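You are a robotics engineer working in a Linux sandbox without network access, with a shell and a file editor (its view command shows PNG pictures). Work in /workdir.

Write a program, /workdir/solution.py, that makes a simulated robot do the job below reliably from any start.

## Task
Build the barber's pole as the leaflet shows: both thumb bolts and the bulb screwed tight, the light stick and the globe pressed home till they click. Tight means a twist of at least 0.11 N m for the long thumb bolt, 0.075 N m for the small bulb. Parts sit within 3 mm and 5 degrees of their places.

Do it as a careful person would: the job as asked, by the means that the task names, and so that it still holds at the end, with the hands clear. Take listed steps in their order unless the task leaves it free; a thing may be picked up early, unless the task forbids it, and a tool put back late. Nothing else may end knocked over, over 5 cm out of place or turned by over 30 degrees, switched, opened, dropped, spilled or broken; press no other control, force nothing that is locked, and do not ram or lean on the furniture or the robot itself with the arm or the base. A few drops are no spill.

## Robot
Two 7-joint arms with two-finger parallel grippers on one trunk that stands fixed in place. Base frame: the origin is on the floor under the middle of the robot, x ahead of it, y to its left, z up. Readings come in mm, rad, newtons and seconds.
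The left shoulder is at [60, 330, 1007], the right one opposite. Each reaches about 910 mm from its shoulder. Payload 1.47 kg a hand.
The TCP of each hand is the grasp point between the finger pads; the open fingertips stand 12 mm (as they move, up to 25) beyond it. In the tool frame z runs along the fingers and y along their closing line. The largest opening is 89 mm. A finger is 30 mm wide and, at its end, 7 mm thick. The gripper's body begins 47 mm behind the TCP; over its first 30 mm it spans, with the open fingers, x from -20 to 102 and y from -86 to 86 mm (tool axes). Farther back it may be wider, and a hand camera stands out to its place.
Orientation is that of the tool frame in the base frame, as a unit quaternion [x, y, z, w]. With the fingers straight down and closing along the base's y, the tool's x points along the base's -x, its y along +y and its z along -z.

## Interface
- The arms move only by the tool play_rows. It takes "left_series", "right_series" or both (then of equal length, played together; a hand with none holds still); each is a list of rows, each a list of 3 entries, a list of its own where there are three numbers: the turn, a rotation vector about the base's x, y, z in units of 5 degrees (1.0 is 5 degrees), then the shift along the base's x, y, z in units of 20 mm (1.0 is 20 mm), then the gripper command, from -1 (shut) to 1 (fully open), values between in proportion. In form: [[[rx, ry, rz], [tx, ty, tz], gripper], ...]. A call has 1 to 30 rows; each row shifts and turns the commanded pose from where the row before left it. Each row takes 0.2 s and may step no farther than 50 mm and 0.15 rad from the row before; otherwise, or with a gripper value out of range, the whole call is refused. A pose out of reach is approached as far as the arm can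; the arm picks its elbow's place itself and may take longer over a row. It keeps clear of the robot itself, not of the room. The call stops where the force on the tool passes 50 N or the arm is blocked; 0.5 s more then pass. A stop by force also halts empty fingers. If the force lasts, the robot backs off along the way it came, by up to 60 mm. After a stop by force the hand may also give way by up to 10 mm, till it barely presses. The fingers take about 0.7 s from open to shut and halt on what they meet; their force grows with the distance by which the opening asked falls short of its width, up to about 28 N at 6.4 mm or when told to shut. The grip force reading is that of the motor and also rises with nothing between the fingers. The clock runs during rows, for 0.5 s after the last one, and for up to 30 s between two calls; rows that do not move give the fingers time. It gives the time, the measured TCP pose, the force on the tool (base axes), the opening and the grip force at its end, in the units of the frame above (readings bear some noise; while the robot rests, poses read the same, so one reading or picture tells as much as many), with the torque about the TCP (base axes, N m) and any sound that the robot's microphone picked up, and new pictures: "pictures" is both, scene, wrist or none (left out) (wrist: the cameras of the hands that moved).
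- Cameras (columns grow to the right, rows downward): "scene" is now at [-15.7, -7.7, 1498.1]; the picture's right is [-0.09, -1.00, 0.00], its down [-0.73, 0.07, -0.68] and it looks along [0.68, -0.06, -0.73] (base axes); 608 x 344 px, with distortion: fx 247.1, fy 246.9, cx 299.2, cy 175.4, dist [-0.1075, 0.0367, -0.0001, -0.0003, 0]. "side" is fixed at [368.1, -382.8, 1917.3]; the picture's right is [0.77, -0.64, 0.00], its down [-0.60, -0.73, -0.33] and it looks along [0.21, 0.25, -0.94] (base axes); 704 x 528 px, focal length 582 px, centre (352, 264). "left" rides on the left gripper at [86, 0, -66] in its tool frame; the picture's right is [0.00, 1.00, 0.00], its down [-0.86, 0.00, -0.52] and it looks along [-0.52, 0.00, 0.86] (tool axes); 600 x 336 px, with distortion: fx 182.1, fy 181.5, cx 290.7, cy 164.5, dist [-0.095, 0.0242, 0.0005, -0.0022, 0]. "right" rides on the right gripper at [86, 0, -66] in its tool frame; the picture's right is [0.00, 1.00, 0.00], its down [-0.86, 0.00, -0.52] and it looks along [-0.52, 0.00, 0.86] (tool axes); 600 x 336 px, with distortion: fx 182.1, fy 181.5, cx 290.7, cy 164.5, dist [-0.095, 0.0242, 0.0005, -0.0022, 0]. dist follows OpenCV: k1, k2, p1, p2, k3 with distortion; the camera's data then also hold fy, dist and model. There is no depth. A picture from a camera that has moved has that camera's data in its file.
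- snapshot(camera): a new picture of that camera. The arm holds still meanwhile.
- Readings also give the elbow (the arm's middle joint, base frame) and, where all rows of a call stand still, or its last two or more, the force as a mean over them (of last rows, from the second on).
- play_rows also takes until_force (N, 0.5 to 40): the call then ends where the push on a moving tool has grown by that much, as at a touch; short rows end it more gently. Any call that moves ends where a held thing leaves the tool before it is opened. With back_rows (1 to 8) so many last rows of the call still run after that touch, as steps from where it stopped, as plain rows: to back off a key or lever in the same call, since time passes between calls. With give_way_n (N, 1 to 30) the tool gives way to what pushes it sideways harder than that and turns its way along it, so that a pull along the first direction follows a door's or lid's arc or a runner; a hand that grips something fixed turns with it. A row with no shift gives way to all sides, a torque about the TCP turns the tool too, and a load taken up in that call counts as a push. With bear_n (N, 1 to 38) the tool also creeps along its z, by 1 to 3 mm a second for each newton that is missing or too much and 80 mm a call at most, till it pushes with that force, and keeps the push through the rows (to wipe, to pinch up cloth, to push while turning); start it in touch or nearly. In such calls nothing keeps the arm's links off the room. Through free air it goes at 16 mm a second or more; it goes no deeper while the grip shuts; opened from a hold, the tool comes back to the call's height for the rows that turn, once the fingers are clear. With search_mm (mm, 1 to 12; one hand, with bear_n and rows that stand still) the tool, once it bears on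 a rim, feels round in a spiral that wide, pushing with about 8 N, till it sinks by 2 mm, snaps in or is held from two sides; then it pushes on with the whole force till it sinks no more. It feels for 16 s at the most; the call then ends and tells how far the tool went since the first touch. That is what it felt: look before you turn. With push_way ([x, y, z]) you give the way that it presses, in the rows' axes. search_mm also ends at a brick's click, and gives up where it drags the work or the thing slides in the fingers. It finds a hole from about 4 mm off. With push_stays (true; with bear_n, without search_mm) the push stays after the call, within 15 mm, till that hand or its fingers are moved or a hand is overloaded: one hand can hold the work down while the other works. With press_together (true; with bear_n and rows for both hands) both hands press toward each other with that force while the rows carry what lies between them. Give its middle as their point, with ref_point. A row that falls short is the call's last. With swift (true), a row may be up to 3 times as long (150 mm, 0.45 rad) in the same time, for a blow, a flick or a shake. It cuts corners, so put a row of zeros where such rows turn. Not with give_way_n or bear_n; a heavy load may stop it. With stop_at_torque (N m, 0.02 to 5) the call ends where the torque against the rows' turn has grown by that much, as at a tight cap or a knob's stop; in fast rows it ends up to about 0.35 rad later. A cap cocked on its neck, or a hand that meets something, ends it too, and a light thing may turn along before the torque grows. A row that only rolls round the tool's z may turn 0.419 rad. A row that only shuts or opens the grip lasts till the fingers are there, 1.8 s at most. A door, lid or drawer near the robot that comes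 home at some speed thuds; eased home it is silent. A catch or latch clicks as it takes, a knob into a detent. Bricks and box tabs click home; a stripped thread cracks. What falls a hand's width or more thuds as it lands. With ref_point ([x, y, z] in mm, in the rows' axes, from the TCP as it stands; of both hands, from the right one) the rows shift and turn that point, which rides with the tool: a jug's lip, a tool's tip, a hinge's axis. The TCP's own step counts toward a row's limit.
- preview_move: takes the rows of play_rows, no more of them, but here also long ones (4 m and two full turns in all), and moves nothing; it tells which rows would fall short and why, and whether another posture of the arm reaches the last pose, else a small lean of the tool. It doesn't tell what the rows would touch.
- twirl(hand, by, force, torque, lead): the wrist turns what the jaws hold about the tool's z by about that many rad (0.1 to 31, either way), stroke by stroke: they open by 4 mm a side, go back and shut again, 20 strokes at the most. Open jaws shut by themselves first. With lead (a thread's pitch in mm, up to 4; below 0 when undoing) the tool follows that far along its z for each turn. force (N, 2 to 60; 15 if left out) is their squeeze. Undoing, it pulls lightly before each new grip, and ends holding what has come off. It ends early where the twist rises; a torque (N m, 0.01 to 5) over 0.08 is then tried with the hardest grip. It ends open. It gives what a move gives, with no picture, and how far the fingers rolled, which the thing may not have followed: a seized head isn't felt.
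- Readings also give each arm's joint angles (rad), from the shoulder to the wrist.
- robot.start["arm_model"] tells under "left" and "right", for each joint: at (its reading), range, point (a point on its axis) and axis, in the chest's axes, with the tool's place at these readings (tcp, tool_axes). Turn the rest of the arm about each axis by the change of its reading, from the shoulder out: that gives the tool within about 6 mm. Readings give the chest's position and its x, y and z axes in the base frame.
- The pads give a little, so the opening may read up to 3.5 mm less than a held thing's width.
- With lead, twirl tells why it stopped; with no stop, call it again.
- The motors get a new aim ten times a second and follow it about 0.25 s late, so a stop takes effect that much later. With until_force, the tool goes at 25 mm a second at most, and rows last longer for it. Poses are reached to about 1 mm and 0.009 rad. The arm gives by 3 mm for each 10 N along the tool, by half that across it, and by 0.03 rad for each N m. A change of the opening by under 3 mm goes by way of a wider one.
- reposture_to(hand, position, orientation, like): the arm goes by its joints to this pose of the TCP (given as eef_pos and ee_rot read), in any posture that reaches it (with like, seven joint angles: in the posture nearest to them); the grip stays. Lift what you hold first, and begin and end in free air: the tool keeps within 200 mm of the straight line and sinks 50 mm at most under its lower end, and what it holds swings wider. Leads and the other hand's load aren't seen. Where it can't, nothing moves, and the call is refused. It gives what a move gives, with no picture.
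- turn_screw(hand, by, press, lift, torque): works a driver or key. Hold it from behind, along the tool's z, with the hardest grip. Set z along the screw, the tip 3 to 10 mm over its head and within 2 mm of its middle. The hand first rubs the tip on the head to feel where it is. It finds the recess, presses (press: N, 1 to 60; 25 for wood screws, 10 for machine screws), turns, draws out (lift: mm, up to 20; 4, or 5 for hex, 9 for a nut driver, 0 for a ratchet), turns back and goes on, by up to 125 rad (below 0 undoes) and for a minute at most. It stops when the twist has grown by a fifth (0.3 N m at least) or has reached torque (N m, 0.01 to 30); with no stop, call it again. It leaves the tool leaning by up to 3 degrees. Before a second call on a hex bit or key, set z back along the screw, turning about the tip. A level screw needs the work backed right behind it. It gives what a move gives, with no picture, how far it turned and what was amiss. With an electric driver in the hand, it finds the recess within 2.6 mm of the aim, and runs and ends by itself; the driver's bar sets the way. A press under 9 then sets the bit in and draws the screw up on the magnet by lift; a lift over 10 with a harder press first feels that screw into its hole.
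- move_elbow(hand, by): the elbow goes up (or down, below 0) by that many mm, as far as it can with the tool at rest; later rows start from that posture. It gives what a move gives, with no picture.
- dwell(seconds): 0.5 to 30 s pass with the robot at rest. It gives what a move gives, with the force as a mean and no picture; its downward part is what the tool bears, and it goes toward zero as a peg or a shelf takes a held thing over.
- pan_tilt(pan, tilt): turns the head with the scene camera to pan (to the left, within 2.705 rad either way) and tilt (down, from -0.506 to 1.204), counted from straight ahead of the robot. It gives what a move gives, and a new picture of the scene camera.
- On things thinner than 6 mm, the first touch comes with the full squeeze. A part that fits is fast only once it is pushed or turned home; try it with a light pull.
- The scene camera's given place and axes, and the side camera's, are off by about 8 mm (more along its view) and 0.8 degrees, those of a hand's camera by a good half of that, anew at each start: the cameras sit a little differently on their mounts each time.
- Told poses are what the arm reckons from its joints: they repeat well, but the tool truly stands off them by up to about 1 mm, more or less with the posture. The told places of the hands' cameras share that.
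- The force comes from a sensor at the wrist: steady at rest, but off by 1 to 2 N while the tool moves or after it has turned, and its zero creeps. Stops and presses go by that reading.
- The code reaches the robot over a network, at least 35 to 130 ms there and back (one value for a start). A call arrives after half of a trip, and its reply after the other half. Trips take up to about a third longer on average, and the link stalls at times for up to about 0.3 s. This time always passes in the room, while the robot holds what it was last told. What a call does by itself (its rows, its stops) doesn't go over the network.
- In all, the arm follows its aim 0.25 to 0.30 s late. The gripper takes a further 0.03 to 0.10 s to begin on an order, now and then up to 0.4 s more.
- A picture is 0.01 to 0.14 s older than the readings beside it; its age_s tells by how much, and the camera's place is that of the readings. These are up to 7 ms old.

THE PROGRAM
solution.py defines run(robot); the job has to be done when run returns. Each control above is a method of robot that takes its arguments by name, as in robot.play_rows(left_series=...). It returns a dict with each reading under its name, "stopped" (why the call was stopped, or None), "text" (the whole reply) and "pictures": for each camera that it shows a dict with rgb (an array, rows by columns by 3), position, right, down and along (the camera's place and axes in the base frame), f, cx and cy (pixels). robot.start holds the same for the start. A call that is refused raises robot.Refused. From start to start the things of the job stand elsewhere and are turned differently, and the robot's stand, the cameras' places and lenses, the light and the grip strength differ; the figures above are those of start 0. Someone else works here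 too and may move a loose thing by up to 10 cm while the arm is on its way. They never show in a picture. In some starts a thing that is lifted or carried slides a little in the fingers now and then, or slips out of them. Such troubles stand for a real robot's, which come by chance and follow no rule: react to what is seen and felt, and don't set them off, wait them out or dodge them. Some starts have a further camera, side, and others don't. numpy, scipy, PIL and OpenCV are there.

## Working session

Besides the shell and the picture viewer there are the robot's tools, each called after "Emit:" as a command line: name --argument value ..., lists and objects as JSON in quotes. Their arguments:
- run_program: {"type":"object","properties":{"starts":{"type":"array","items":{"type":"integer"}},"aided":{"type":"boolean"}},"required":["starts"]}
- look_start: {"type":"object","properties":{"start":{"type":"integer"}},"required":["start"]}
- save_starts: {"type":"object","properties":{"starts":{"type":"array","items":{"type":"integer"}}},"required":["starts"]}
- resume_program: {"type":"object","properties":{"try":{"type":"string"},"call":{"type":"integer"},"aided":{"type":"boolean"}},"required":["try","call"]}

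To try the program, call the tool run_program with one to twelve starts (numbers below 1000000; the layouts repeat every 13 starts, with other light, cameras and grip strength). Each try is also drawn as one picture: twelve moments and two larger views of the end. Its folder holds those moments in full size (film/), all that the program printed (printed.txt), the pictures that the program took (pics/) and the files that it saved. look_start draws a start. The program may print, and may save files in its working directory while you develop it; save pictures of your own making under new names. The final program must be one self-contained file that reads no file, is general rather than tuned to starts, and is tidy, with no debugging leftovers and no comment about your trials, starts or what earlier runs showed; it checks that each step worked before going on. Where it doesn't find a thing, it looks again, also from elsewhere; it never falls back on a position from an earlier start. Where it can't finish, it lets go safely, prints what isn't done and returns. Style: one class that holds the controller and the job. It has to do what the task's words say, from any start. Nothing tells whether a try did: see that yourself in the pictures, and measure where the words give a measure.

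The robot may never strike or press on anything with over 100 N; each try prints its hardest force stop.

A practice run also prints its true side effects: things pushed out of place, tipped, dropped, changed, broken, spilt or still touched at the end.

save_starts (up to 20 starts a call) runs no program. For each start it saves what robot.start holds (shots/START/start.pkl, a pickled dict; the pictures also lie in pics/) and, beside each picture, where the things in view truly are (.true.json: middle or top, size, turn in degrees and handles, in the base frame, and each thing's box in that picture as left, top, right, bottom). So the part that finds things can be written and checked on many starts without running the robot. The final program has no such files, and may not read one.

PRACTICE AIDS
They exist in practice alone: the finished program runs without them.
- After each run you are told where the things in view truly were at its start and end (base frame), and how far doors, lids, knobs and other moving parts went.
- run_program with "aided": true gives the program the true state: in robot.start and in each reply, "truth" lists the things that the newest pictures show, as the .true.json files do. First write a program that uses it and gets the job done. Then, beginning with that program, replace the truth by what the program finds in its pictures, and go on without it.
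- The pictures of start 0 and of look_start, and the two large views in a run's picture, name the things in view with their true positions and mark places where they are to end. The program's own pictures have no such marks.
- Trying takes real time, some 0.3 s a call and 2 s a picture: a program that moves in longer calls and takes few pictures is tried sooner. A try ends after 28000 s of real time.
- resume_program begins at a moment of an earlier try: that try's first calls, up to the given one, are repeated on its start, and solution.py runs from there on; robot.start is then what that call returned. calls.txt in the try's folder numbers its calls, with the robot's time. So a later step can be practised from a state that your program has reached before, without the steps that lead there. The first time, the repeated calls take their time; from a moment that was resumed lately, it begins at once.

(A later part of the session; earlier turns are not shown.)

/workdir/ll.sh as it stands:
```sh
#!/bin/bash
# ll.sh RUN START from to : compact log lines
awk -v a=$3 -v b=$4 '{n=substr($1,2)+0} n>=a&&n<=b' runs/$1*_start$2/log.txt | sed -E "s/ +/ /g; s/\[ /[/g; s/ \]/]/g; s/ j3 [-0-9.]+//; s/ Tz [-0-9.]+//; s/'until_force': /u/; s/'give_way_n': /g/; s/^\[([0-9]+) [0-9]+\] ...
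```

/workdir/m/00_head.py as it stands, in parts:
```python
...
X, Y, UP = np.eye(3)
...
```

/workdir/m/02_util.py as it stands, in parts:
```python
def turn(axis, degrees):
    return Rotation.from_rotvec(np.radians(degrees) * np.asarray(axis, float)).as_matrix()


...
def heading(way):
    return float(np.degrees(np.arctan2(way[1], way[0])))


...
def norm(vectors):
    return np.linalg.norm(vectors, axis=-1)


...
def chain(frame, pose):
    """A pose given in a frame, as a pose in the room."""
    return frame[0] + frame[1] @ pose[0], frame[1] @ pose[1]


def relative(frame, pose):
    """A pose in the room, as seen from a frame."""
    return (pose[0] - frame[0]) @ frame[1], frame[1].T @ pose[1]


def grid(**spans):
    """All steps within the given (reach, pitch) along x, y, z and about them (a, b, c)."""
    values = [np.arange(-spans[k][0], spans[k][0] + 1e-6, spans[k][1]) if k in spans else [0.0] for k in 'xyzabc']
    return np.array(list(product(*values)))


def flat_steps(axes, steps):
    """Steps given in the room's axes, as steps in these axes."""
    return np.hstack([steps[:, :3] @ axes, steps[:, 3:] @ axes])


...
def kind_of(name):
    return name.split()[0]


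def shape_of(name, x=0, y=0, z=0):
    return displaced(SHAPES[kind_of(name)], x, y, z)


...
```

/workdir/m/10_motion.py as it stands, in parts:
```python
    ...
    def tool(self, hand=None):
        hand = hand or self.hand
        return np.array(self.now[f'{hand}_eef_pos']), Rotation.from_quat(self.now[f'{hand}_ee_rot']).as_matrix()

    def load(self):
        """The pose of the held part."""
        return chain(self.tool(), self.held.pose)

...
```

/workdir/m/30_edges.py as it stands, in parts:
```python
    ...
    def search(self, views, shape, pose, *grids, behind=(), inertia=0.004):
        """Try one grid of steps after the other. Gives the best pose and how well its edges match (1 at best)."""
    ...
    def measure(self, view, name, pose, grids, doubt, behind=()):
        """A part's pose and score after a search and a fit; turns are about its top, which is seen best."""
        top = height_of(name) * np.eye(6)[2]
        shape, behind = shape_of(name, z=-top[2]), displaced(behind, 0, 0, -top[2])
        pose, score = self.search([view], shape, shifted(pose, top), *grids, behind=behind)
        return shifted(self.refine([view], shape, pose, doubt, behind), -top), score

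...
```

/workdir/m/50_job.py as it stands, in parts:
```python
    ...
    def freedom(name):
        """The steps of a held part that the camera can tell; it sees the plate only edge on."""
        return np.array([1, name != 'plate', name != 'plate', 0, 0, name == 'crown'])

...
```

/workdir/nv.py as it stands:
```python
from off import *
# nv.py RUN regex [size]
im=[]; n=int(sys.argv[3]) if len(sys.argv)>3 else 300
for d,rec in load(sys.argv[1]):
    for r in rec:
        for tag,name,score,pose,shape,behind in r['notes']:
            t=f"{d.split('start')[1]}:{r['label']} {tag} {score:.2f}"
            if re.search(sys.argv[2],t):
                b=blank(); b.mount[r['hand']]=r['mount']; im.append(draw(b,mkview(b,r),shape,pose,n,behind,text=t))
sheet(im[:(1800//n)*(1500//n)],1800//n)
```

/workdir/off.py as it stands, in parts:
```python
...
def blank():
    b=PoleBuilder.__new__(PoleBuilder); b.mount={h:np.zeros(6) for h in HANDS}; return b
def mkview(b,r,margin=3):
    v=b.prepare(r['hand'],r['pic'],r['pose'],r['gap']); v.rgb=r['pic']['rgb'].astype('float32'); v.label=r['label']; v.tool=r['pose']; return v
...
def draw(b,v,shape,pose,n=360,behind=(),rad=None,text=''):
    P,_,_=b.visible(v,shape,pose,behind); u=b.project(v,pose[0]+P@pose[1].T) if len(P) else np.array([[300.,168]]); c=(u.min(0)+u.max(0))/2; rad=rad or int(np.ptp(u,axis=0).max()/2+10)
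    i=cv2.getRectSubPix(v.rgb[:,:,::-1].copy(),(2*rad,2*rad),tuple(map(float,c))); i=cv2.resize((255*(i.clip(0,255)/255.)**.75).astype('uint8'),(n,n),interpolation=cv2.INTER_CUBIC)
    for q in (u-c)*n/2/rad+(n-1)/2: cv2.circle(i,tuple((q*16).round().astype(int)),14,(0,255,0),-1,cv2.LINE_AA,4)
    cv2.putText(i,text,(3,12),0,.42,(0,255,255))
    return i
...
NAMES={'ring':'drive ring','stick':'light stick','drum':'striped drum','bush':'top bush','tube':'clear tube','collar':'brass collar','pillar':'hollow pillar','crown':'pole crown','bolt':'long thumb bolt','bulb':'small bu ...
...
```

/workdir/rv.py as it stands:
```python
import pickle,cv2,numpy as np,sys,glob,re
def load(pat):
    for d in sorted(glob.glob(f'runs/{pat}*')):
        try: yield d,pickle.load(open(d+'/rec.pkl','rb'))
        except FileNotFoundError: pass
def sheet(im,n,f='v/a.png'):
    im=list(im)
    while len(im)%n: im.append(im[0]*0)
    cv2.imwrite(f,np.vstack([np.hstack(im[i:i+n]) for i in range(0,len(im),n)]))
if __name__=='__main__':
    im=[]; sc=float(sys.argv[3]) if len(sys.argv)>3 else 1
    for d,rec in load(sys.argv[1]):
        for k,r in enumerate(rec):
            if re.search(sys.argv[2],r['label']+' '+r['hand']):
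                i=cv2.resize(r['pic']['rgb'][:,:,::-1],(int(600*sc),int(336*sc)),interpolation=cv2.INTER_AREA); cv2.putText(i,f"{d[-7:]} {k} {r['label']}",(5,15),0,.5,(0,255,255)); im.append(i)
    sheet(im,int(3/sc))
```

View /workdir/v/a.png

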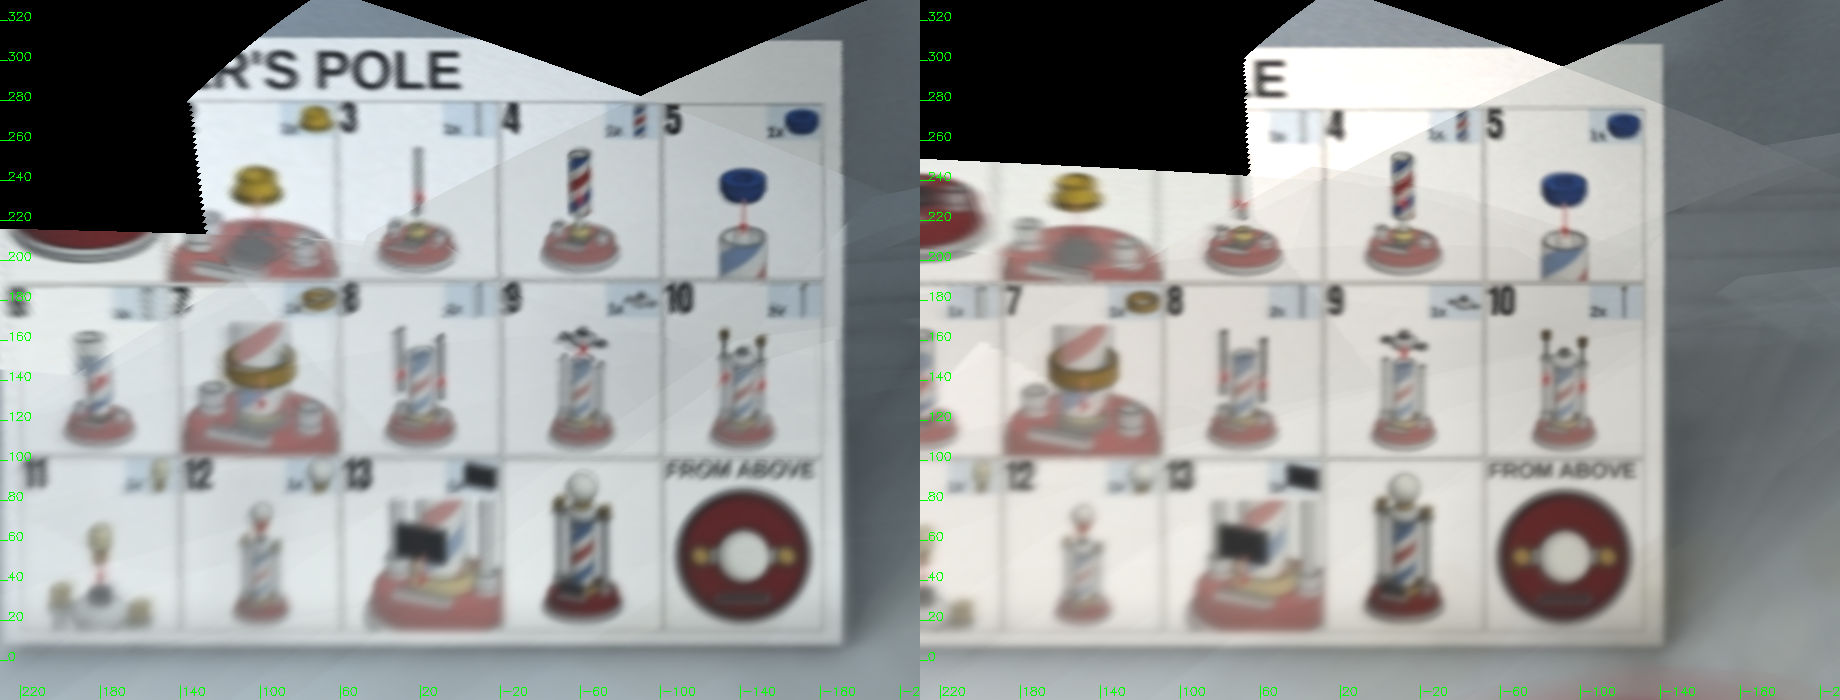

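```bash
cd /workdir && n=$(grep "PLAN plate" runs/027_start57/log.txt | head -1 | sed 's/\[\([0-9]*\).*/\1/'); bash ll.sh 027 57 $n $((n+24)) 150; grep -v '   \. ' runs/027_start57/log.txt | cut -c1-150 | tail -14;  grep -v '   \. ' runs/027_start57/log.txt | cut -c1-150 | awk '/PLAN bolt 1/{f=1} /PLAN bolt 2/{f=0} f' | head -20; echo;  grep -v '   \. ' runs/027_start54/log.txt | cut -c1-150 | awk '/PLAN plate/{f=1} f' | grep -v 'mid'
```

```text
625 pole base 0.41 [697.5 8.4 739.6] tilt [0 0] yaw -1.3 T[2.5 0.6 0.4] t0
625 seat globe dz -0.5 0.54 [697.6 8.2 943.1] tilt [0 -0] yaw -0.9 T[2.4 0.8 0.9] t0
625 PLAN plate right lean 60 take 21 put 0 0.0s None
626 r [578.2 -55.2 1088.4] F [0.1 -0.3 -0.1] gap 88.9 0.0 
627  r repo [659.1 -228.6 1088.8] F [-0.1 -0.6 0] gap 88.9 0.2 
628 r [659.2 -228.9 1088.6] F [0 -0.6 -0.2] gap 66.1 0.0 
629 r {u10} [658.9 -228.3 840.7] F [-0.1 0.2 0.5] gap 66.1 0.0 
630 sight plate 0.57 [656.9 -228.3 748.6] tilt [0 0] yaw 20.9 T[5.1 2.3 0.4] t12
631 r {u4} [652.5 -230.3 814.3] F [0.3 -0.2 -0.1] gap 66.1 0.0 
632 r {u4} [652.4 -230 785.4] F [0 0 0] gap 66.1 0.1 
633 sight plate 0.61 [657 -228.6 748.6] tilt [0 0] yaw 20.9 T[5 2.6 0.4] t12
634 r [652 -230.2 785.2] F [0.1 0 -0.2] gap 50.0 19.9 
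635 hold plate 0.00 [657.2 -228.4 748.6] tilt [-0.1 0.2] yaw 20.9 T[4.8 2.4 0.4] t12
636 r [586.7 10.3 842] F [0.1 0.3 -0.3] gap 50.0 20.1 foot [-105.3 -0 65.8] T[4.7 0.7 0.5] t12 
637 r {u10} [585.8 9.3 841.4] F [0 0 0] gap 50.0 20.1 foot [-106.2 -1.1 65.2] T[4.6 0.8 0.1] t12 
638 hold plate 0.48 [590.2 9.2 804.9] tilt [-0.1 -0] yaw -0.5 T[5.8 0.8 0.1] t12
638 pole base 0.50 [698.6 8.5 739.6] tilt [0 0] yaw -0.9 T[1.4 0.5 0.4] t0
638 mouth base 0.00 [698.6 8.6 739.6] tilt [0 0] yaw -0.8 T[1.4 0.4 0.4] t0
639 r {u5} [650 9 840.7] F [-0.2 0.1 -0.2] gap 50.0 19.7 foot [-44.4 -0.5 64.5] T[5.9 1.2 -0.1] t12 
640 r {u3} [649.1 9.7 834.5] F [0.2 0 0] gap 50.0 20.4 foot [-45.3 0.2 58.3] T[5.8 0.5 0.1] t11 
641 r {u3} [649.2 9.9 828.7] F [-0.1 -0.1 -0.1] gap 50.0 19.0 foot [-45.2 0.4 52.5] T[5.7 0.2 -0.1] t12 
642 r {u3} [649.3 9.7 824.1] F [0.1 0.2 0] gap 50.0 20.1 foot [-45.1 0.2 47.9] T[5.6 0.5 0.5] t11 
643 r {u3} [649.9 9.4 815.9] F [1.1 0 0.1] gap 50.0 19.6 foot [-44.4 -0.1 39.7] T[5.8 0.8 0.7] t12 STOP
644 MOVED name plate [660 10 797] [659 10 790] tilt 42 tcp [648.8 9.4 815.8]
644 r [648.8 9.4 815.8] F [0.2 -0.2 -0.1] gap 53.9 0.0 
645 r [649.1 9.1 861.1] F [0 0 0] gap 53.9 0.1 
646 r [649.7 9.4 1088] F [-0.1 -0.1 0] gap 53.9 0.0 
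647  r repo [536.2 -58.1 1089] F [0.3 0.1 0] gap 53.9 0.0 
648 r [536.2 -58 1089.1] F [0.1 0.2 0] gap 88.9 0.1 
649 r [536.9 -56.8 920.5] F [0.2 0.3 0.2] gap 88.9 0.0 
[664 1170] PLAN plate left lean 60 take -0 put 0 0.0s None
[669 1185] sight plate  0.59 [644.1  12.8 773. ] tilt [0. 0.] yaw -0.3 C[659.0, 10.0, 790.0] y-91 t42
[672 1189] sight plate  0.61 [645.5  10.1 773. ] tilt [0. 0.] yaw -0.3 C[659.0, 10.0, 790.0] y-91 t42
[674 1191] hold plate  0.00 [647.3  11.5 773. ] tilt [ 0. -0.] yaw -0.3 C[659.0, 11.0, 790.0] y-91 t43
[677 1206] hold plate  0.28 [594.5  10.8 805.8] tilt [-0.3 -0.1] yaw -1.1 C[606.0, 10.0, 822.0] y-91 t42
[677 1206] pole base  0.48 [700.5  10.4 739.6] tilt [0. 0.] yaw -1.5 T[-0.5 -1.4  0.4] y-1 t0
[677 1206] mouth base  0.00 [700.9  10.2 739.6] tilt [0. 0.] yaw -0.9 T[-0.9 -1.2  0.4] y-1 t0
[733 1262] walls plate  1.49 [652.6  10.8 791.9] tilt [0.1 0.5] yaw -0.9 C[664.0, 10.0, 808.0] y-91 t40
[736 1266] hold plate  0.26 [593.8  11.5 805.8] tilt [0.1 0. ] yaw -0.9 C[605.0, 11.0, 822.0] y-91 t40
[736 1266] pole base  0.49 [700.6  10.3 739.6] tilt [0. 0.] yaw -0.9 T[-0.6 -1.3  0.4] y-1 t0
[736 1266] mouth base  0.00 [700.9  10.1 739.6] tilt [0. 0.] yaw -0.8 T[-0.9 -1.1  0.4] y-1 t0
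[823 1356] pole base  0.39 [700.6  10.2 739.6] tilt [0. 0.] yaw -0.8 T[-0.6 -1.2  0.4] y-1 t0
[823 1356] seat plate dz -3.0 0.31 [655.4  12.9 772.7] tilt [-0. -0.] yaw -1.1 C[659.0, 15.0, 790.0] y-91 t43
[825 1361] shelf (177, 304)
[350 610] PLAN bolt 1 right lean 30 take 20 put 40 6.4s None
[356 623] sight bolt 1  0.60 [ 728.5 -251.   749. ] tilt [0. 0.] yaw 9.9 T[1.5 2.  0. ] y10 t0
[360 628] sight bolt 1  0.49 [ 728.4 -250.4  749. ] tilt [0. 0.] yaw 9.9 T[1.6 1.4 0. ] y10 t0
[362 629] hold bolt 1  0.00 [ 727.9 -252.   745.4] tilt [-0.1  0.2] yaw 9.9 T[2.1 3.  3.6] y10 t0
[363 635]   MOVED name plate [ 660. -229.  766.] [ 662. -226.  766.] tilt 12 tcp [ 618.3 -169.6  932.5]
[376 651] examine bolt 1  0.08 [ 726.6 -249.2  749. ] tilt [-0.1  0.2] yaw 9.9 T[12.4 17.2 -0. ] y75 t1
[376 651]     mid [ 726.5 -248.9  835.5] az 110 tilt 0.2
[409 684] scan rack 0.40 [ 715.1 -269.4  739.6] [0. 0. 1.] yaw 21  2nd 0.09 8.3s
[422 706] examine bolt 1  0.49 [ 737.5 -234.5  748.6] tilt [0. 0.] yaw 20.9 T[1.5 2.5 0.4] y75 t1
[422 706]     mid [ 737.5 -234.5  835.1] az 0 tilt 0.0
[422 706] PLAN bolt 1 right lean 30 take 21 put 40 2.7s None
[427 715] sight bolt 1  0.58 [ 738.2 -234.8  748.6] tilt [0. 0.] yaw 20.9 T[0.8 2.8 0.4] y75 t1
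[431 721] sight bolt 1  0.47 [ 738.2 -234.6  748.6] tilt [0. 0.] yaw 20.9 T[0.8 2.6 0.4] y75 t1
[433 722] hold bolt 1  0.00 [ 737.  -235.1  744.7] tilt [ 0.  -0.1] yaw 20.9 T[2.  3.1 4.3] y75 t1
[437 734] hold bolt 1  0.51 [657.2  18.4 952.6] tilt [0.2 0.3] yaw 40.0 T[1.8 3.6 4.4] y95 t1
[437 734] pole base  0.44 [698.7   8.1 739.6] tilt [0. 0.] yaw -1.1 T[1.3 1.9 0.4] y0 t0
[437 734] mouth base  0.00 [698.6   8.2 739.6] tilt [0. 0.] yaw -1.1 T[1.4 1.8 0.4] y0 t0
[450 758] pole base  0.45 [698.1   8.1 739.6] tilt [0. 0.] yaw 0.4 T[1.9 1.9 0.4] y0 t0
[450 758] seat bolt 1 dz -0.5 0.52 [697.7  52.9 782.1] tilt [ 0. -0.] yaw 0.1 T[2.3 2.1 0.9] y90 t0

[571 1008] PLAN plate right lean 60 take -5 put 0 0.1s None
[576 1024] sight plate  0.72 [ 658.  -220.7  749. ] tilt [0. 0.] yaw -5.1 T[-1.   0.7  0. ] y-6 t0
[579 1028] sight plate  0.56 [ 652.7 -222.6  749. ] tilt [0. 0.] yaw -5.1 T[4.3 2.6 0. ] y-6 t0
[592 1048] examine plate  0.64 [ 657.5 -220.8  749. ] tilt [0. 0.] yaw -5.1 T[-0.5  0.8  0. ] y-6 t0
[592 1048] PLAN plate right lean 60 take -5 put 0 0.1s None
[597 1065] sight plate  0.70 [ 657.9 -220.9  749. ] tilt [0. 0.] yaw -5.1 T[-0.9  0.9  0. ] y-6 t0
[600 1069] sight plate  0.60 [ 653.2 -216.4  749. ] tilt [0. 0.] yaw -5.1 T[ 3.8 -3.6  0. ] y-6 t0
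[613 1089] examine plate  0.64 [ 657.6 -220.4  749. ] tilt [0. 0.] yaw -5.5 T[-0.6  0.4  0. ] y-6 t0
[613 1089] PLAN plate right lean 60 take -6 put 0 0.1s None
[618 1106] sight plate  0.70 [ 657.9 -221.   749. ] tilt [0. 0.] yaw -5.5 T[-0.9  1.   0. ] y-6 t0
[621 1110] sight plate  0.55 [ 652.7 -223.6  749. ] tilt [0. 0.] yaw -5.5 T[4.3 3.6 0. ] y-6 t0
[634 1131] examine plate  0.60 [ 657.5 -222.8  749. ] tilt [0. 0.] yaw -5.5 T[-0.5  2.8  0. ] y-6 t0
[634 1131] PLAN plate right lean 60 take -6 put 0 0.1s None
[639 1149] sight plate  0.68 [ 657.8 -221.1  749. ] tilt [0. 0.] yaw -5.5 T[-0.8  1.1  0. ] y-6 t0
[642 1152] sight plate  0.69 [ 657.7 -220.9  749. ] tilt [0. 0.] yaw -5.5 T[-0.7  0.9  0. ] y-6 t0
[644 1154] hold plate  0.00 [ 657.7 -221.   749. ] tilt [-0.  -0.1] yaw -5.5 T[-0.7 -0.   0. ] y-6 t0
[647 1161] hold plate  0.55 [595.   10.4 806. ] tilt [-0.2 -0.4] yaw -0.3 T[-1.  -0.4 -0. ] y0 t0
[647 1161] pole base  0.50 [700.9  10.1 739.6] tilt [0. 0.] yaw -0.5 T[-0.9 -0.1  0.4] y-1 t0
[647 1161] mouth base  0.00 [701.1   9.9 739.6] tilt [0. 0.] yaw -0.5 T[-1.1  0.1  0.4] y-1 t0
[659 1181] pole base  0.42 [700.7  10.  739.6] tilt [0. 0.] yaw -0.5 T[-0.7  0.   0.4] y-1 t0
[659 1181] seat plate dz 0.6 0.60 [655.4  10.1 776.2] tilt [-0.  0.] yaw -1.0 T[-0.4  0.9 -0.2] y-1 t0
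[661 1185] shelf (177, 324)
```

```bash
cd /workdir && python nv.py 027 '(57|54|55):.* plate (sight|hold|seat)' 300
```

```text
(no output)
```

View /workdir/v/a.png

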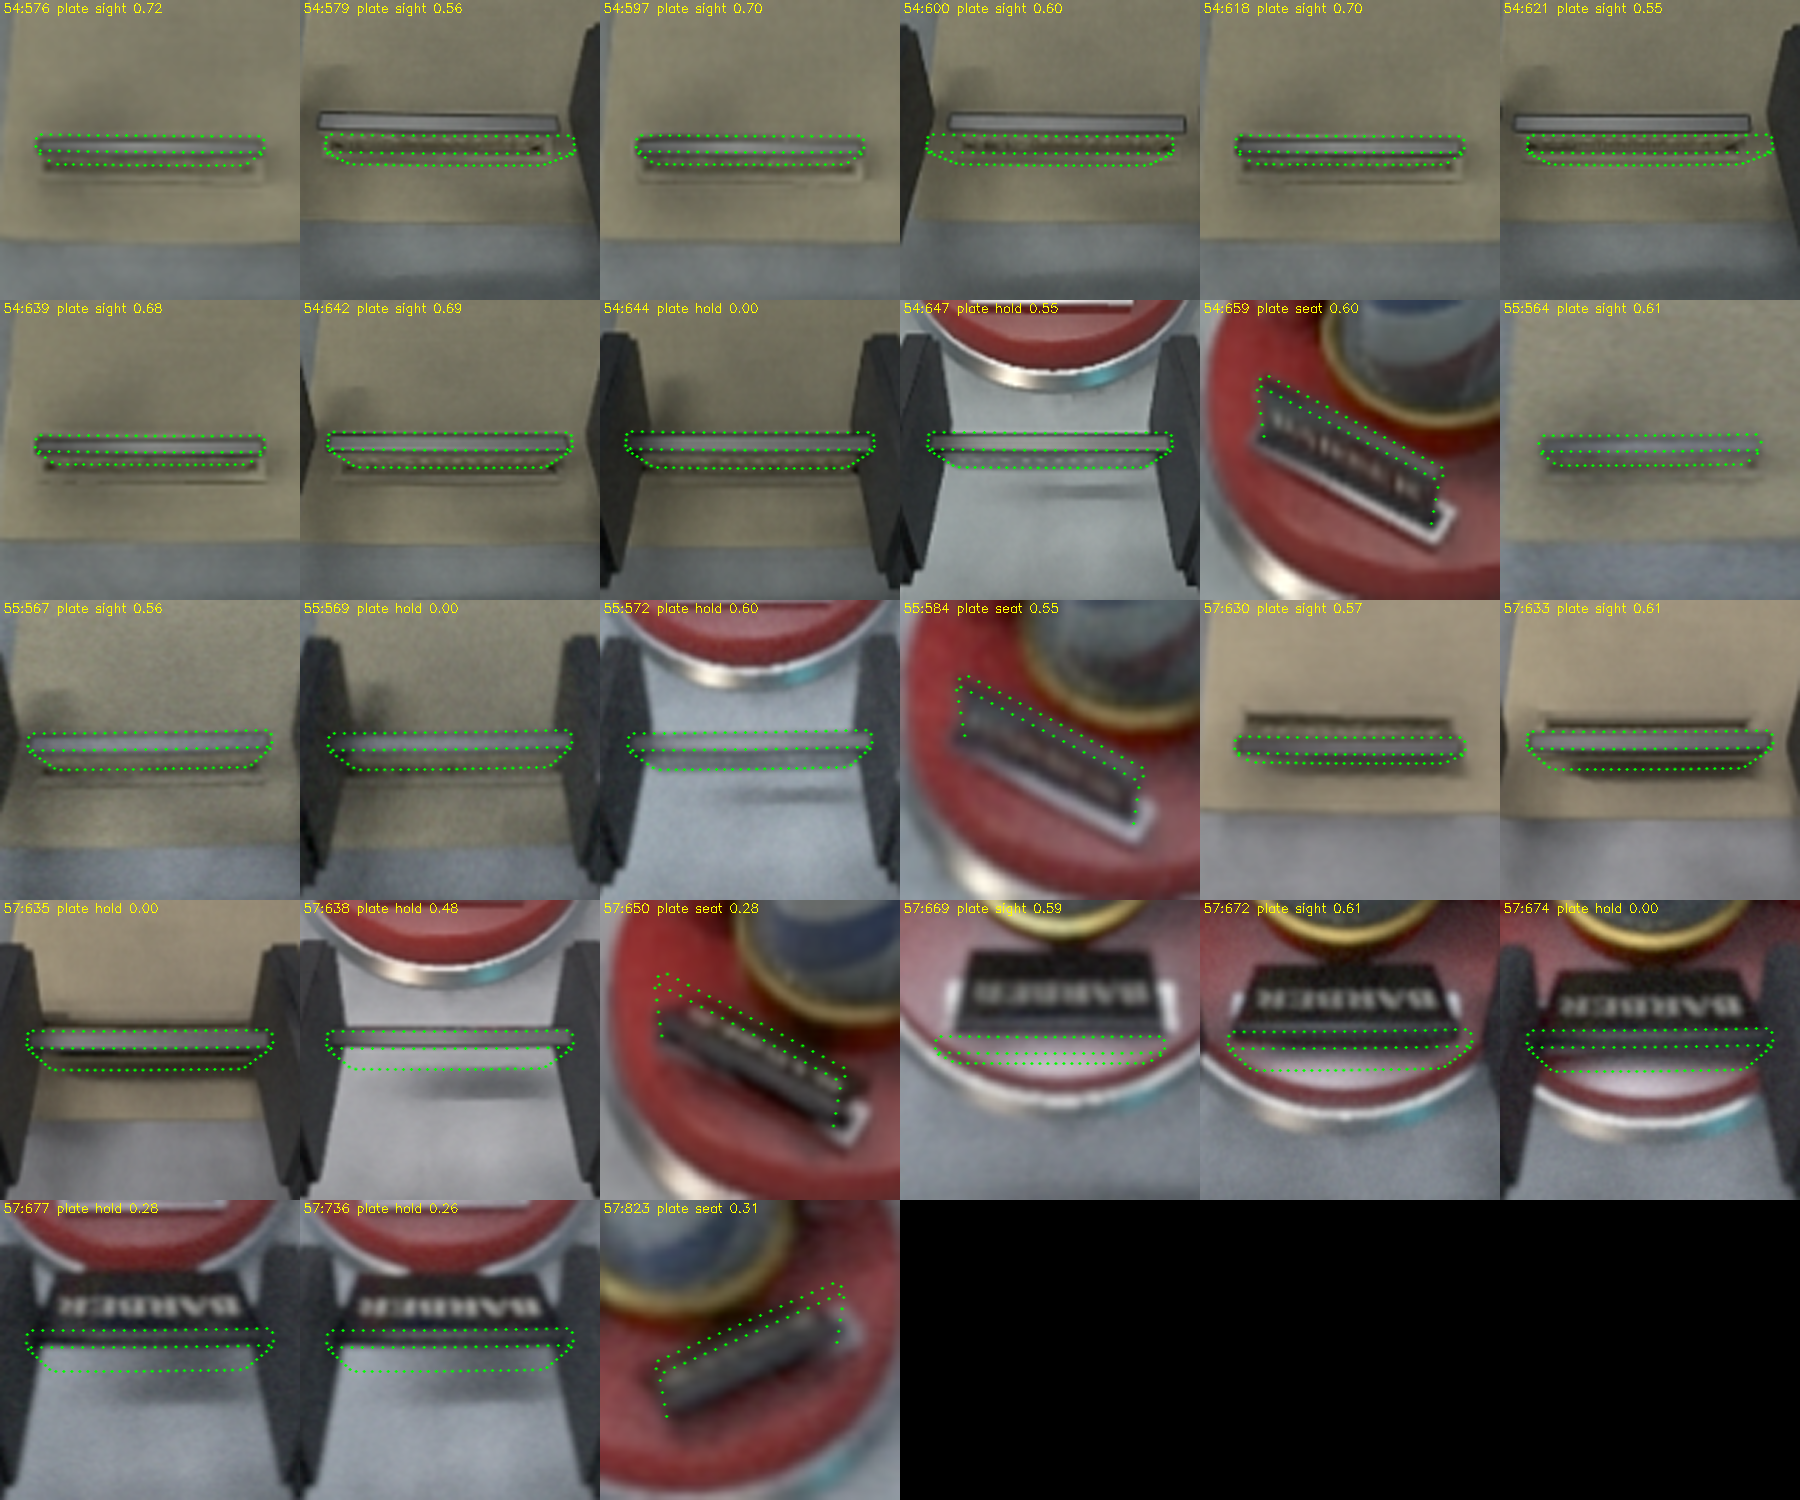

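```bash
cd /workdir && du -sh runs | cut -f1; df -h . | tail -1; cat > mkhold.py <<'E'
from off import *
D=[]
for pat in ('020','021','022','023','024','025','026','027'):
  for d,rec in load(pat):
    g=None
    for r in rec:
        for tag,name,score,pose,shape,behind in r.get('notes',[]):
            if tag!='hold': continue
            T=[t for t in r['truth'] if t['name']==NAMES[kind_of(name)]]
            if not T: g=None; continue
            t=min(T,key=lambda t:norm(np.array(t['centre'][:2])-pose[0][:2])); c=(np.array(t['centre'])-r['pose'][0])@r['pose'][1]
            q={k:r[k] for k in('label','hand','pose','gap','pic','mount')}
            if score==0: g=(name,q,relative(r['pose'],pose),c,t['tilt'])
            elif g and g[0]==name and g[4]<3:
                D.append(dict(id=d[5:8]+':'+d.split('start')[1]+':'+r['label'],name=name,r0=g[1],r=q,rel=g[2],slide=r['pose'][1]@(c-g[3]),tilt=t['tilt'])); g=None
pickle.dump(D,open('hold.pkl','wb')); print(len(D))
E
python mkhold.py; cat > t16.py <<'E'
from off import *
import collections
D=pickle.load(open('hold.pkl','rb'))
def cur(b,v,name,pose,xr=5):
    level = turn(UP, 90 - heading(v.tool[1][:, 1])) @ pose[1]
    steps = (grid(x=(xr, 0.5), y=(0.5, 0.5), z=(16, 1)) - (0, 0, 10, 0, 0, 0)) * b.freedom(name)
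    return b.measure(v, name, pose, [flat_steps(level, steps)], b.freedom(name) * (1, 1, 2, 0, 0, 2))
M={'x5':cur,'x1':lambda *a:cur(*a,1)}
S=collections.defaultdict(list)
for e in D:
    b=blank(); r=e['r']; b.mount[r['hand']]=r['mount']; v=mkview(b,r); pose=chain(r['pose'],e['rel']); L=turn(UP,heading(r['pose'][1][:,2])); o=''; bad=False
    for k,f in M.items():
        p,s=f(b,v,e['name'],pose); err=(p[0]-pose[0]-e['slide'])@L; S[kind_of(e['name']),k].append(np.r_[abs(err),s]); o+=f' {k} {err.round(1)} {s:.2f}'; bad|=abs(err[0])>2.5 or abs(err[2])>3.5
    if bad or norm(e['slide'])>3: print(e['id'],'slide',(e['slide']@L).round(1),e['tilt'],o)
for k,v in S.items(): v=np.array(v); print(k,len(v),np.percentile(v[:,:3],90,axis=0).round(1),np.percentile(v[:,3],(0,10,50)))
E
time python t16.py
```

```text
3.9G
/dev/vda        252G  5.4G   76G   7% /
377
021:28:613 plate slide [ 0.7 -0.8 -0.5] 1  x5 [2.7 0.8 0.5] 0.60 x1 [-0.6  0.8  0.5] 0.29
021:29:324 pillar 1 slide [ 0.3 -0.5 -1.1] 0  x5 [-1.7 -0.1 -3.8] 0.55 x1 [-1.7 -0.1 -3.8] 0.55
023:43:107 stick slide [ 0.2 -0.1 -0.1] 0  x5 [-1.6 -0.9  6.7] 0.29 x1 [-1.5 -0.9  6.7] 0.26
023:43:197 tube slide [-0.5 -0.5 -4.5] 1  x5 [-0.7  1.3  0.7] 0.46 x1 [-0.7  1.3  0.7] 0.46
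024:43:106 stick slide [-0.1 -0.2  0. ] 1  x5 [-5.3 -0.8 -7.4] 0.27 x1 [-1.7 -0.7  3.6] 0.22
024:43:140 drum slide [ 0.8  0.3 -0. ] 0  x5 [-3.  -0.1 -6.5] 0.48 x1 [-2.6  0.1 -6.1] 0.46
024:43:323 tube slide [-2.3  0.1 -7.6] 1  x5 [ 3.6 -1.6  9.1] 0.24 x1 [ 2.8 -2.   7.8] 0.24
024:43:352 collar slide [ 0.2 -0.4 -0.3] 0  x5 [ 1.8  0.9 -5.1] 0.66 x1 [ 0.4  1.8 -0.2] 0.59
024:43:381 pillar 1 slide [-1.4  1.8 45.1] 2  x5 [  6.7  -1.  -48. ] 0.08 x1 [  3.   -1.3 -48.5] 0.05
025:44:149 stick slide [ 0.1 -0.5 -0.4] 0  x5 [0.8 1.  3.7] 0.45 x1 [0.8 1.  3.7] 0.45
025:46:384 bolt 1 slide [0.6 0.8 1. ] 0  x5 [-0.8 -1.4 -3.9] 0.57 x1 [-0.8 -1.4 -3.9] 0.57
025:46:503 bulb slide [-0.1 -0.2  0. ] 0  x5 [-1.3  0.3 -3.9] 0.57 x1 [-1.2  0.3 -3.5] 0.56
025:47:292 pillar 1 slide [ 0.  -0.1  0.3] 1  x5 [-1.5  0.5 -4.3] 0.57 x1 [-1.5  0.5 -4.1] 0.56
025:48:291 pillar 1 slide [-0.2  0.1 -0.3] 0  x5 [-1.  -0.3 -4.4] 0.60 x1 [-1.  -0.3 -4.4] 0.60
025:49:484 bolt 1 slide [-0.1 -0.4  0.7] 0  x5 [-1.   0.2 -3.7] 0.53 x1 [-1.   0.2 -3.7] 0.53
025:49:1327 globe slide [-0.6  0.3  0.9] 0  x5 [ 0.6 -0.9 -9.1] 0.71 x1 [ 0.6 -0.9 -9.1] 0.71
025:56:104 stick slide [0.2 0.2 0. ] 0  x5 [-6.3 -0.4 -0.1] 0.17 x1 [ -1.5  -1.4 -11.5] 0.16
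025:56:344 bolt 1 slide [ -0.1   0.1 -10.7] 0  x5 [-0.9 -0.3 -1.1] 0.36 x1 [-0.9 -0.3 -1.1] 0.36
026:52:421 bolt 2 slide [-0.1 -0.   0.9] 0  x5 [-0.8 -0.4 -3.8] 0.60 x1 [-0.8 -0.4 -3.8] 0.60
026:58:293 pillar 1 slide [ 0.7 -0.7  0.7] 0  x5 [-1.6  0.8 -4.1] 0.63 x1 [-1.6  0.8 -4.1] 0.63
026:58:422 bolt 2 slide [-0.  -0.5 -0. ] 1  x5 [-1.1  0.9 -3.9] 0.65 x1 [-1.1  0.9 -3.9] 0.65
026:58:559 globe slide [-0.2 -1.2 -0. ] 0  x5 [ -0.4   2.4 -11.8] 0.68 x1 [ -0.4   2.4 -11.8] 0.68
026:69:261 collar slide [-1.8  1.2 -3.3] 1  x5 [ 5.  -0.7 -2.6] 0.66 x1 [ 2.5 -0.  -2.7] 0.62
027:52:396 pillar 2 slide [-0.6  0.9 -0.5] 0  x5 [4.1 0.  2.1] 0.40 x1 [ 3.5 -0.1  1.4] 0.38
027:54:419 bolt 2 slide [-0.2  0.   0.8] 0  x5 [-0.7 -0.4 -3.7] 0.62 x1 [-0.7 -0.4 -3.7] 0.62
027:69:130 ring slide [-1.1  1.7 -2.8] 0  x5 [ 0.7 -1.3 -1.5] 0.58 x1 [ 0.7 -1.3 -1.5] 0.58
027:82:166 stick slide [-11.8  -0.3 -22. ] 1  x5 [ 9.4 -0.5 12.9] 0.18 x1 [10.2 -0.6 14. ] 0.17
('ring', 'x5') 38 [0.9 1.1 1.8] [0.48 0.49 0.55]
('ring', 'x1') 38 [0.9 1.1 1.8] [0.48 0.49 0.55]
('stick', 'x5') 36 [2.1 1.8 3.4] [0.14 0.23 0.46]
('stick', 'x1') 36 [1.7 1.8 3.7] [0.14 0.2  0.46]
('drum', 'x5') 32 [0.9 1.  0.9] [0.48 0.57 0.63]
('drum', 'x1') 32 [0.9 1.  0.9] [0.46 0.57 0.63]
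('bush', 'x5') 32 [0.8 1.  1. ] [0.45 0.48 0.57]
('bush', 'x1') 32 [0.8 1.  1. ] [0.45 0.48 0.57]
('tube', 'x5') 33 [0.8 1.2 1.1] [0.24 0.44 0.51]
('tube', 'x1') 33 [0.8 1.2 1.1] [0.24 0.44 0.51]
('collar', 'x5') 32 [0.9 0.9 1. ] [0.63 0.68 0.8 ]
('collar', 'x1') 32 [0.9 0.9 1. ] [0.59 0.65 0.8 ]
('pillar', 'x5') 52 [1.7 1.1 3.2] [0.08 0.39 0.59]
('pillar', 'x1') 52 [1.7 1.1 3.2] [0.05 0.38 0.59]
('crown', 'x5') 24 [1.5 1.3 1.3] [0.37 0.39 0.51]
('crown', 'x1') 24 [1.5 1.3 1.3] [0.34 0.39 0.51]
('bolt', 'x5') 45 [1.3 1.1 3.5] [0.36 0.47 0.58]
('bolt', 'x1') 45 [1.2 1.1 3.5] [0.36 0.47 0.58]
('bulb', 'x5') 20 [1.4 0.8 2.4] [0.43 0.46 0.54]
('bulb', 'x1') 20 [1.1 0.8 2.4] [0.43 0.46 0.54]
('globe', 'x5') 19 [1.3 1.  3.1] [0.6  0.65 0.74]
('globe', 'x1') 19 [1.3 1.  3.1] [0.6  0.64 0.72]
('plate', 'x5') 14 [1.8 0.9 0.6] [0.3  0.32 0.58]
('plate', 'x1') 14 [1.2 0.9 0.6] [0.29 0.3  0.57]
real	1m12.134s
user	1m7.334s
sys	0m5.370s
```

```bash
cd /workdir && cat > t17.py <<'E'
from off import *
D=pickle.load(open('hold.pkl','rb')); im=[]
for e in D:
    if re.search(sys.argv[1],e['id']):
      for r in (e['r0'],e['r']):
        b=blank(); b.mount[r['hand']]=r['mount']; v=mkview(b,r); im.append(draw(b,v,shape_of(e['name']),chain(r['pose'],e['rel']),300,text=e['id']))
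sheet(im[:24],6)
E
python t17.py '(02[34]:43|025:(56|44)|027:(69|55|59)).*stick|026:58:559|027:52:396|026:58:293|024:43:(323|140)'
```

```text
(no output)
```

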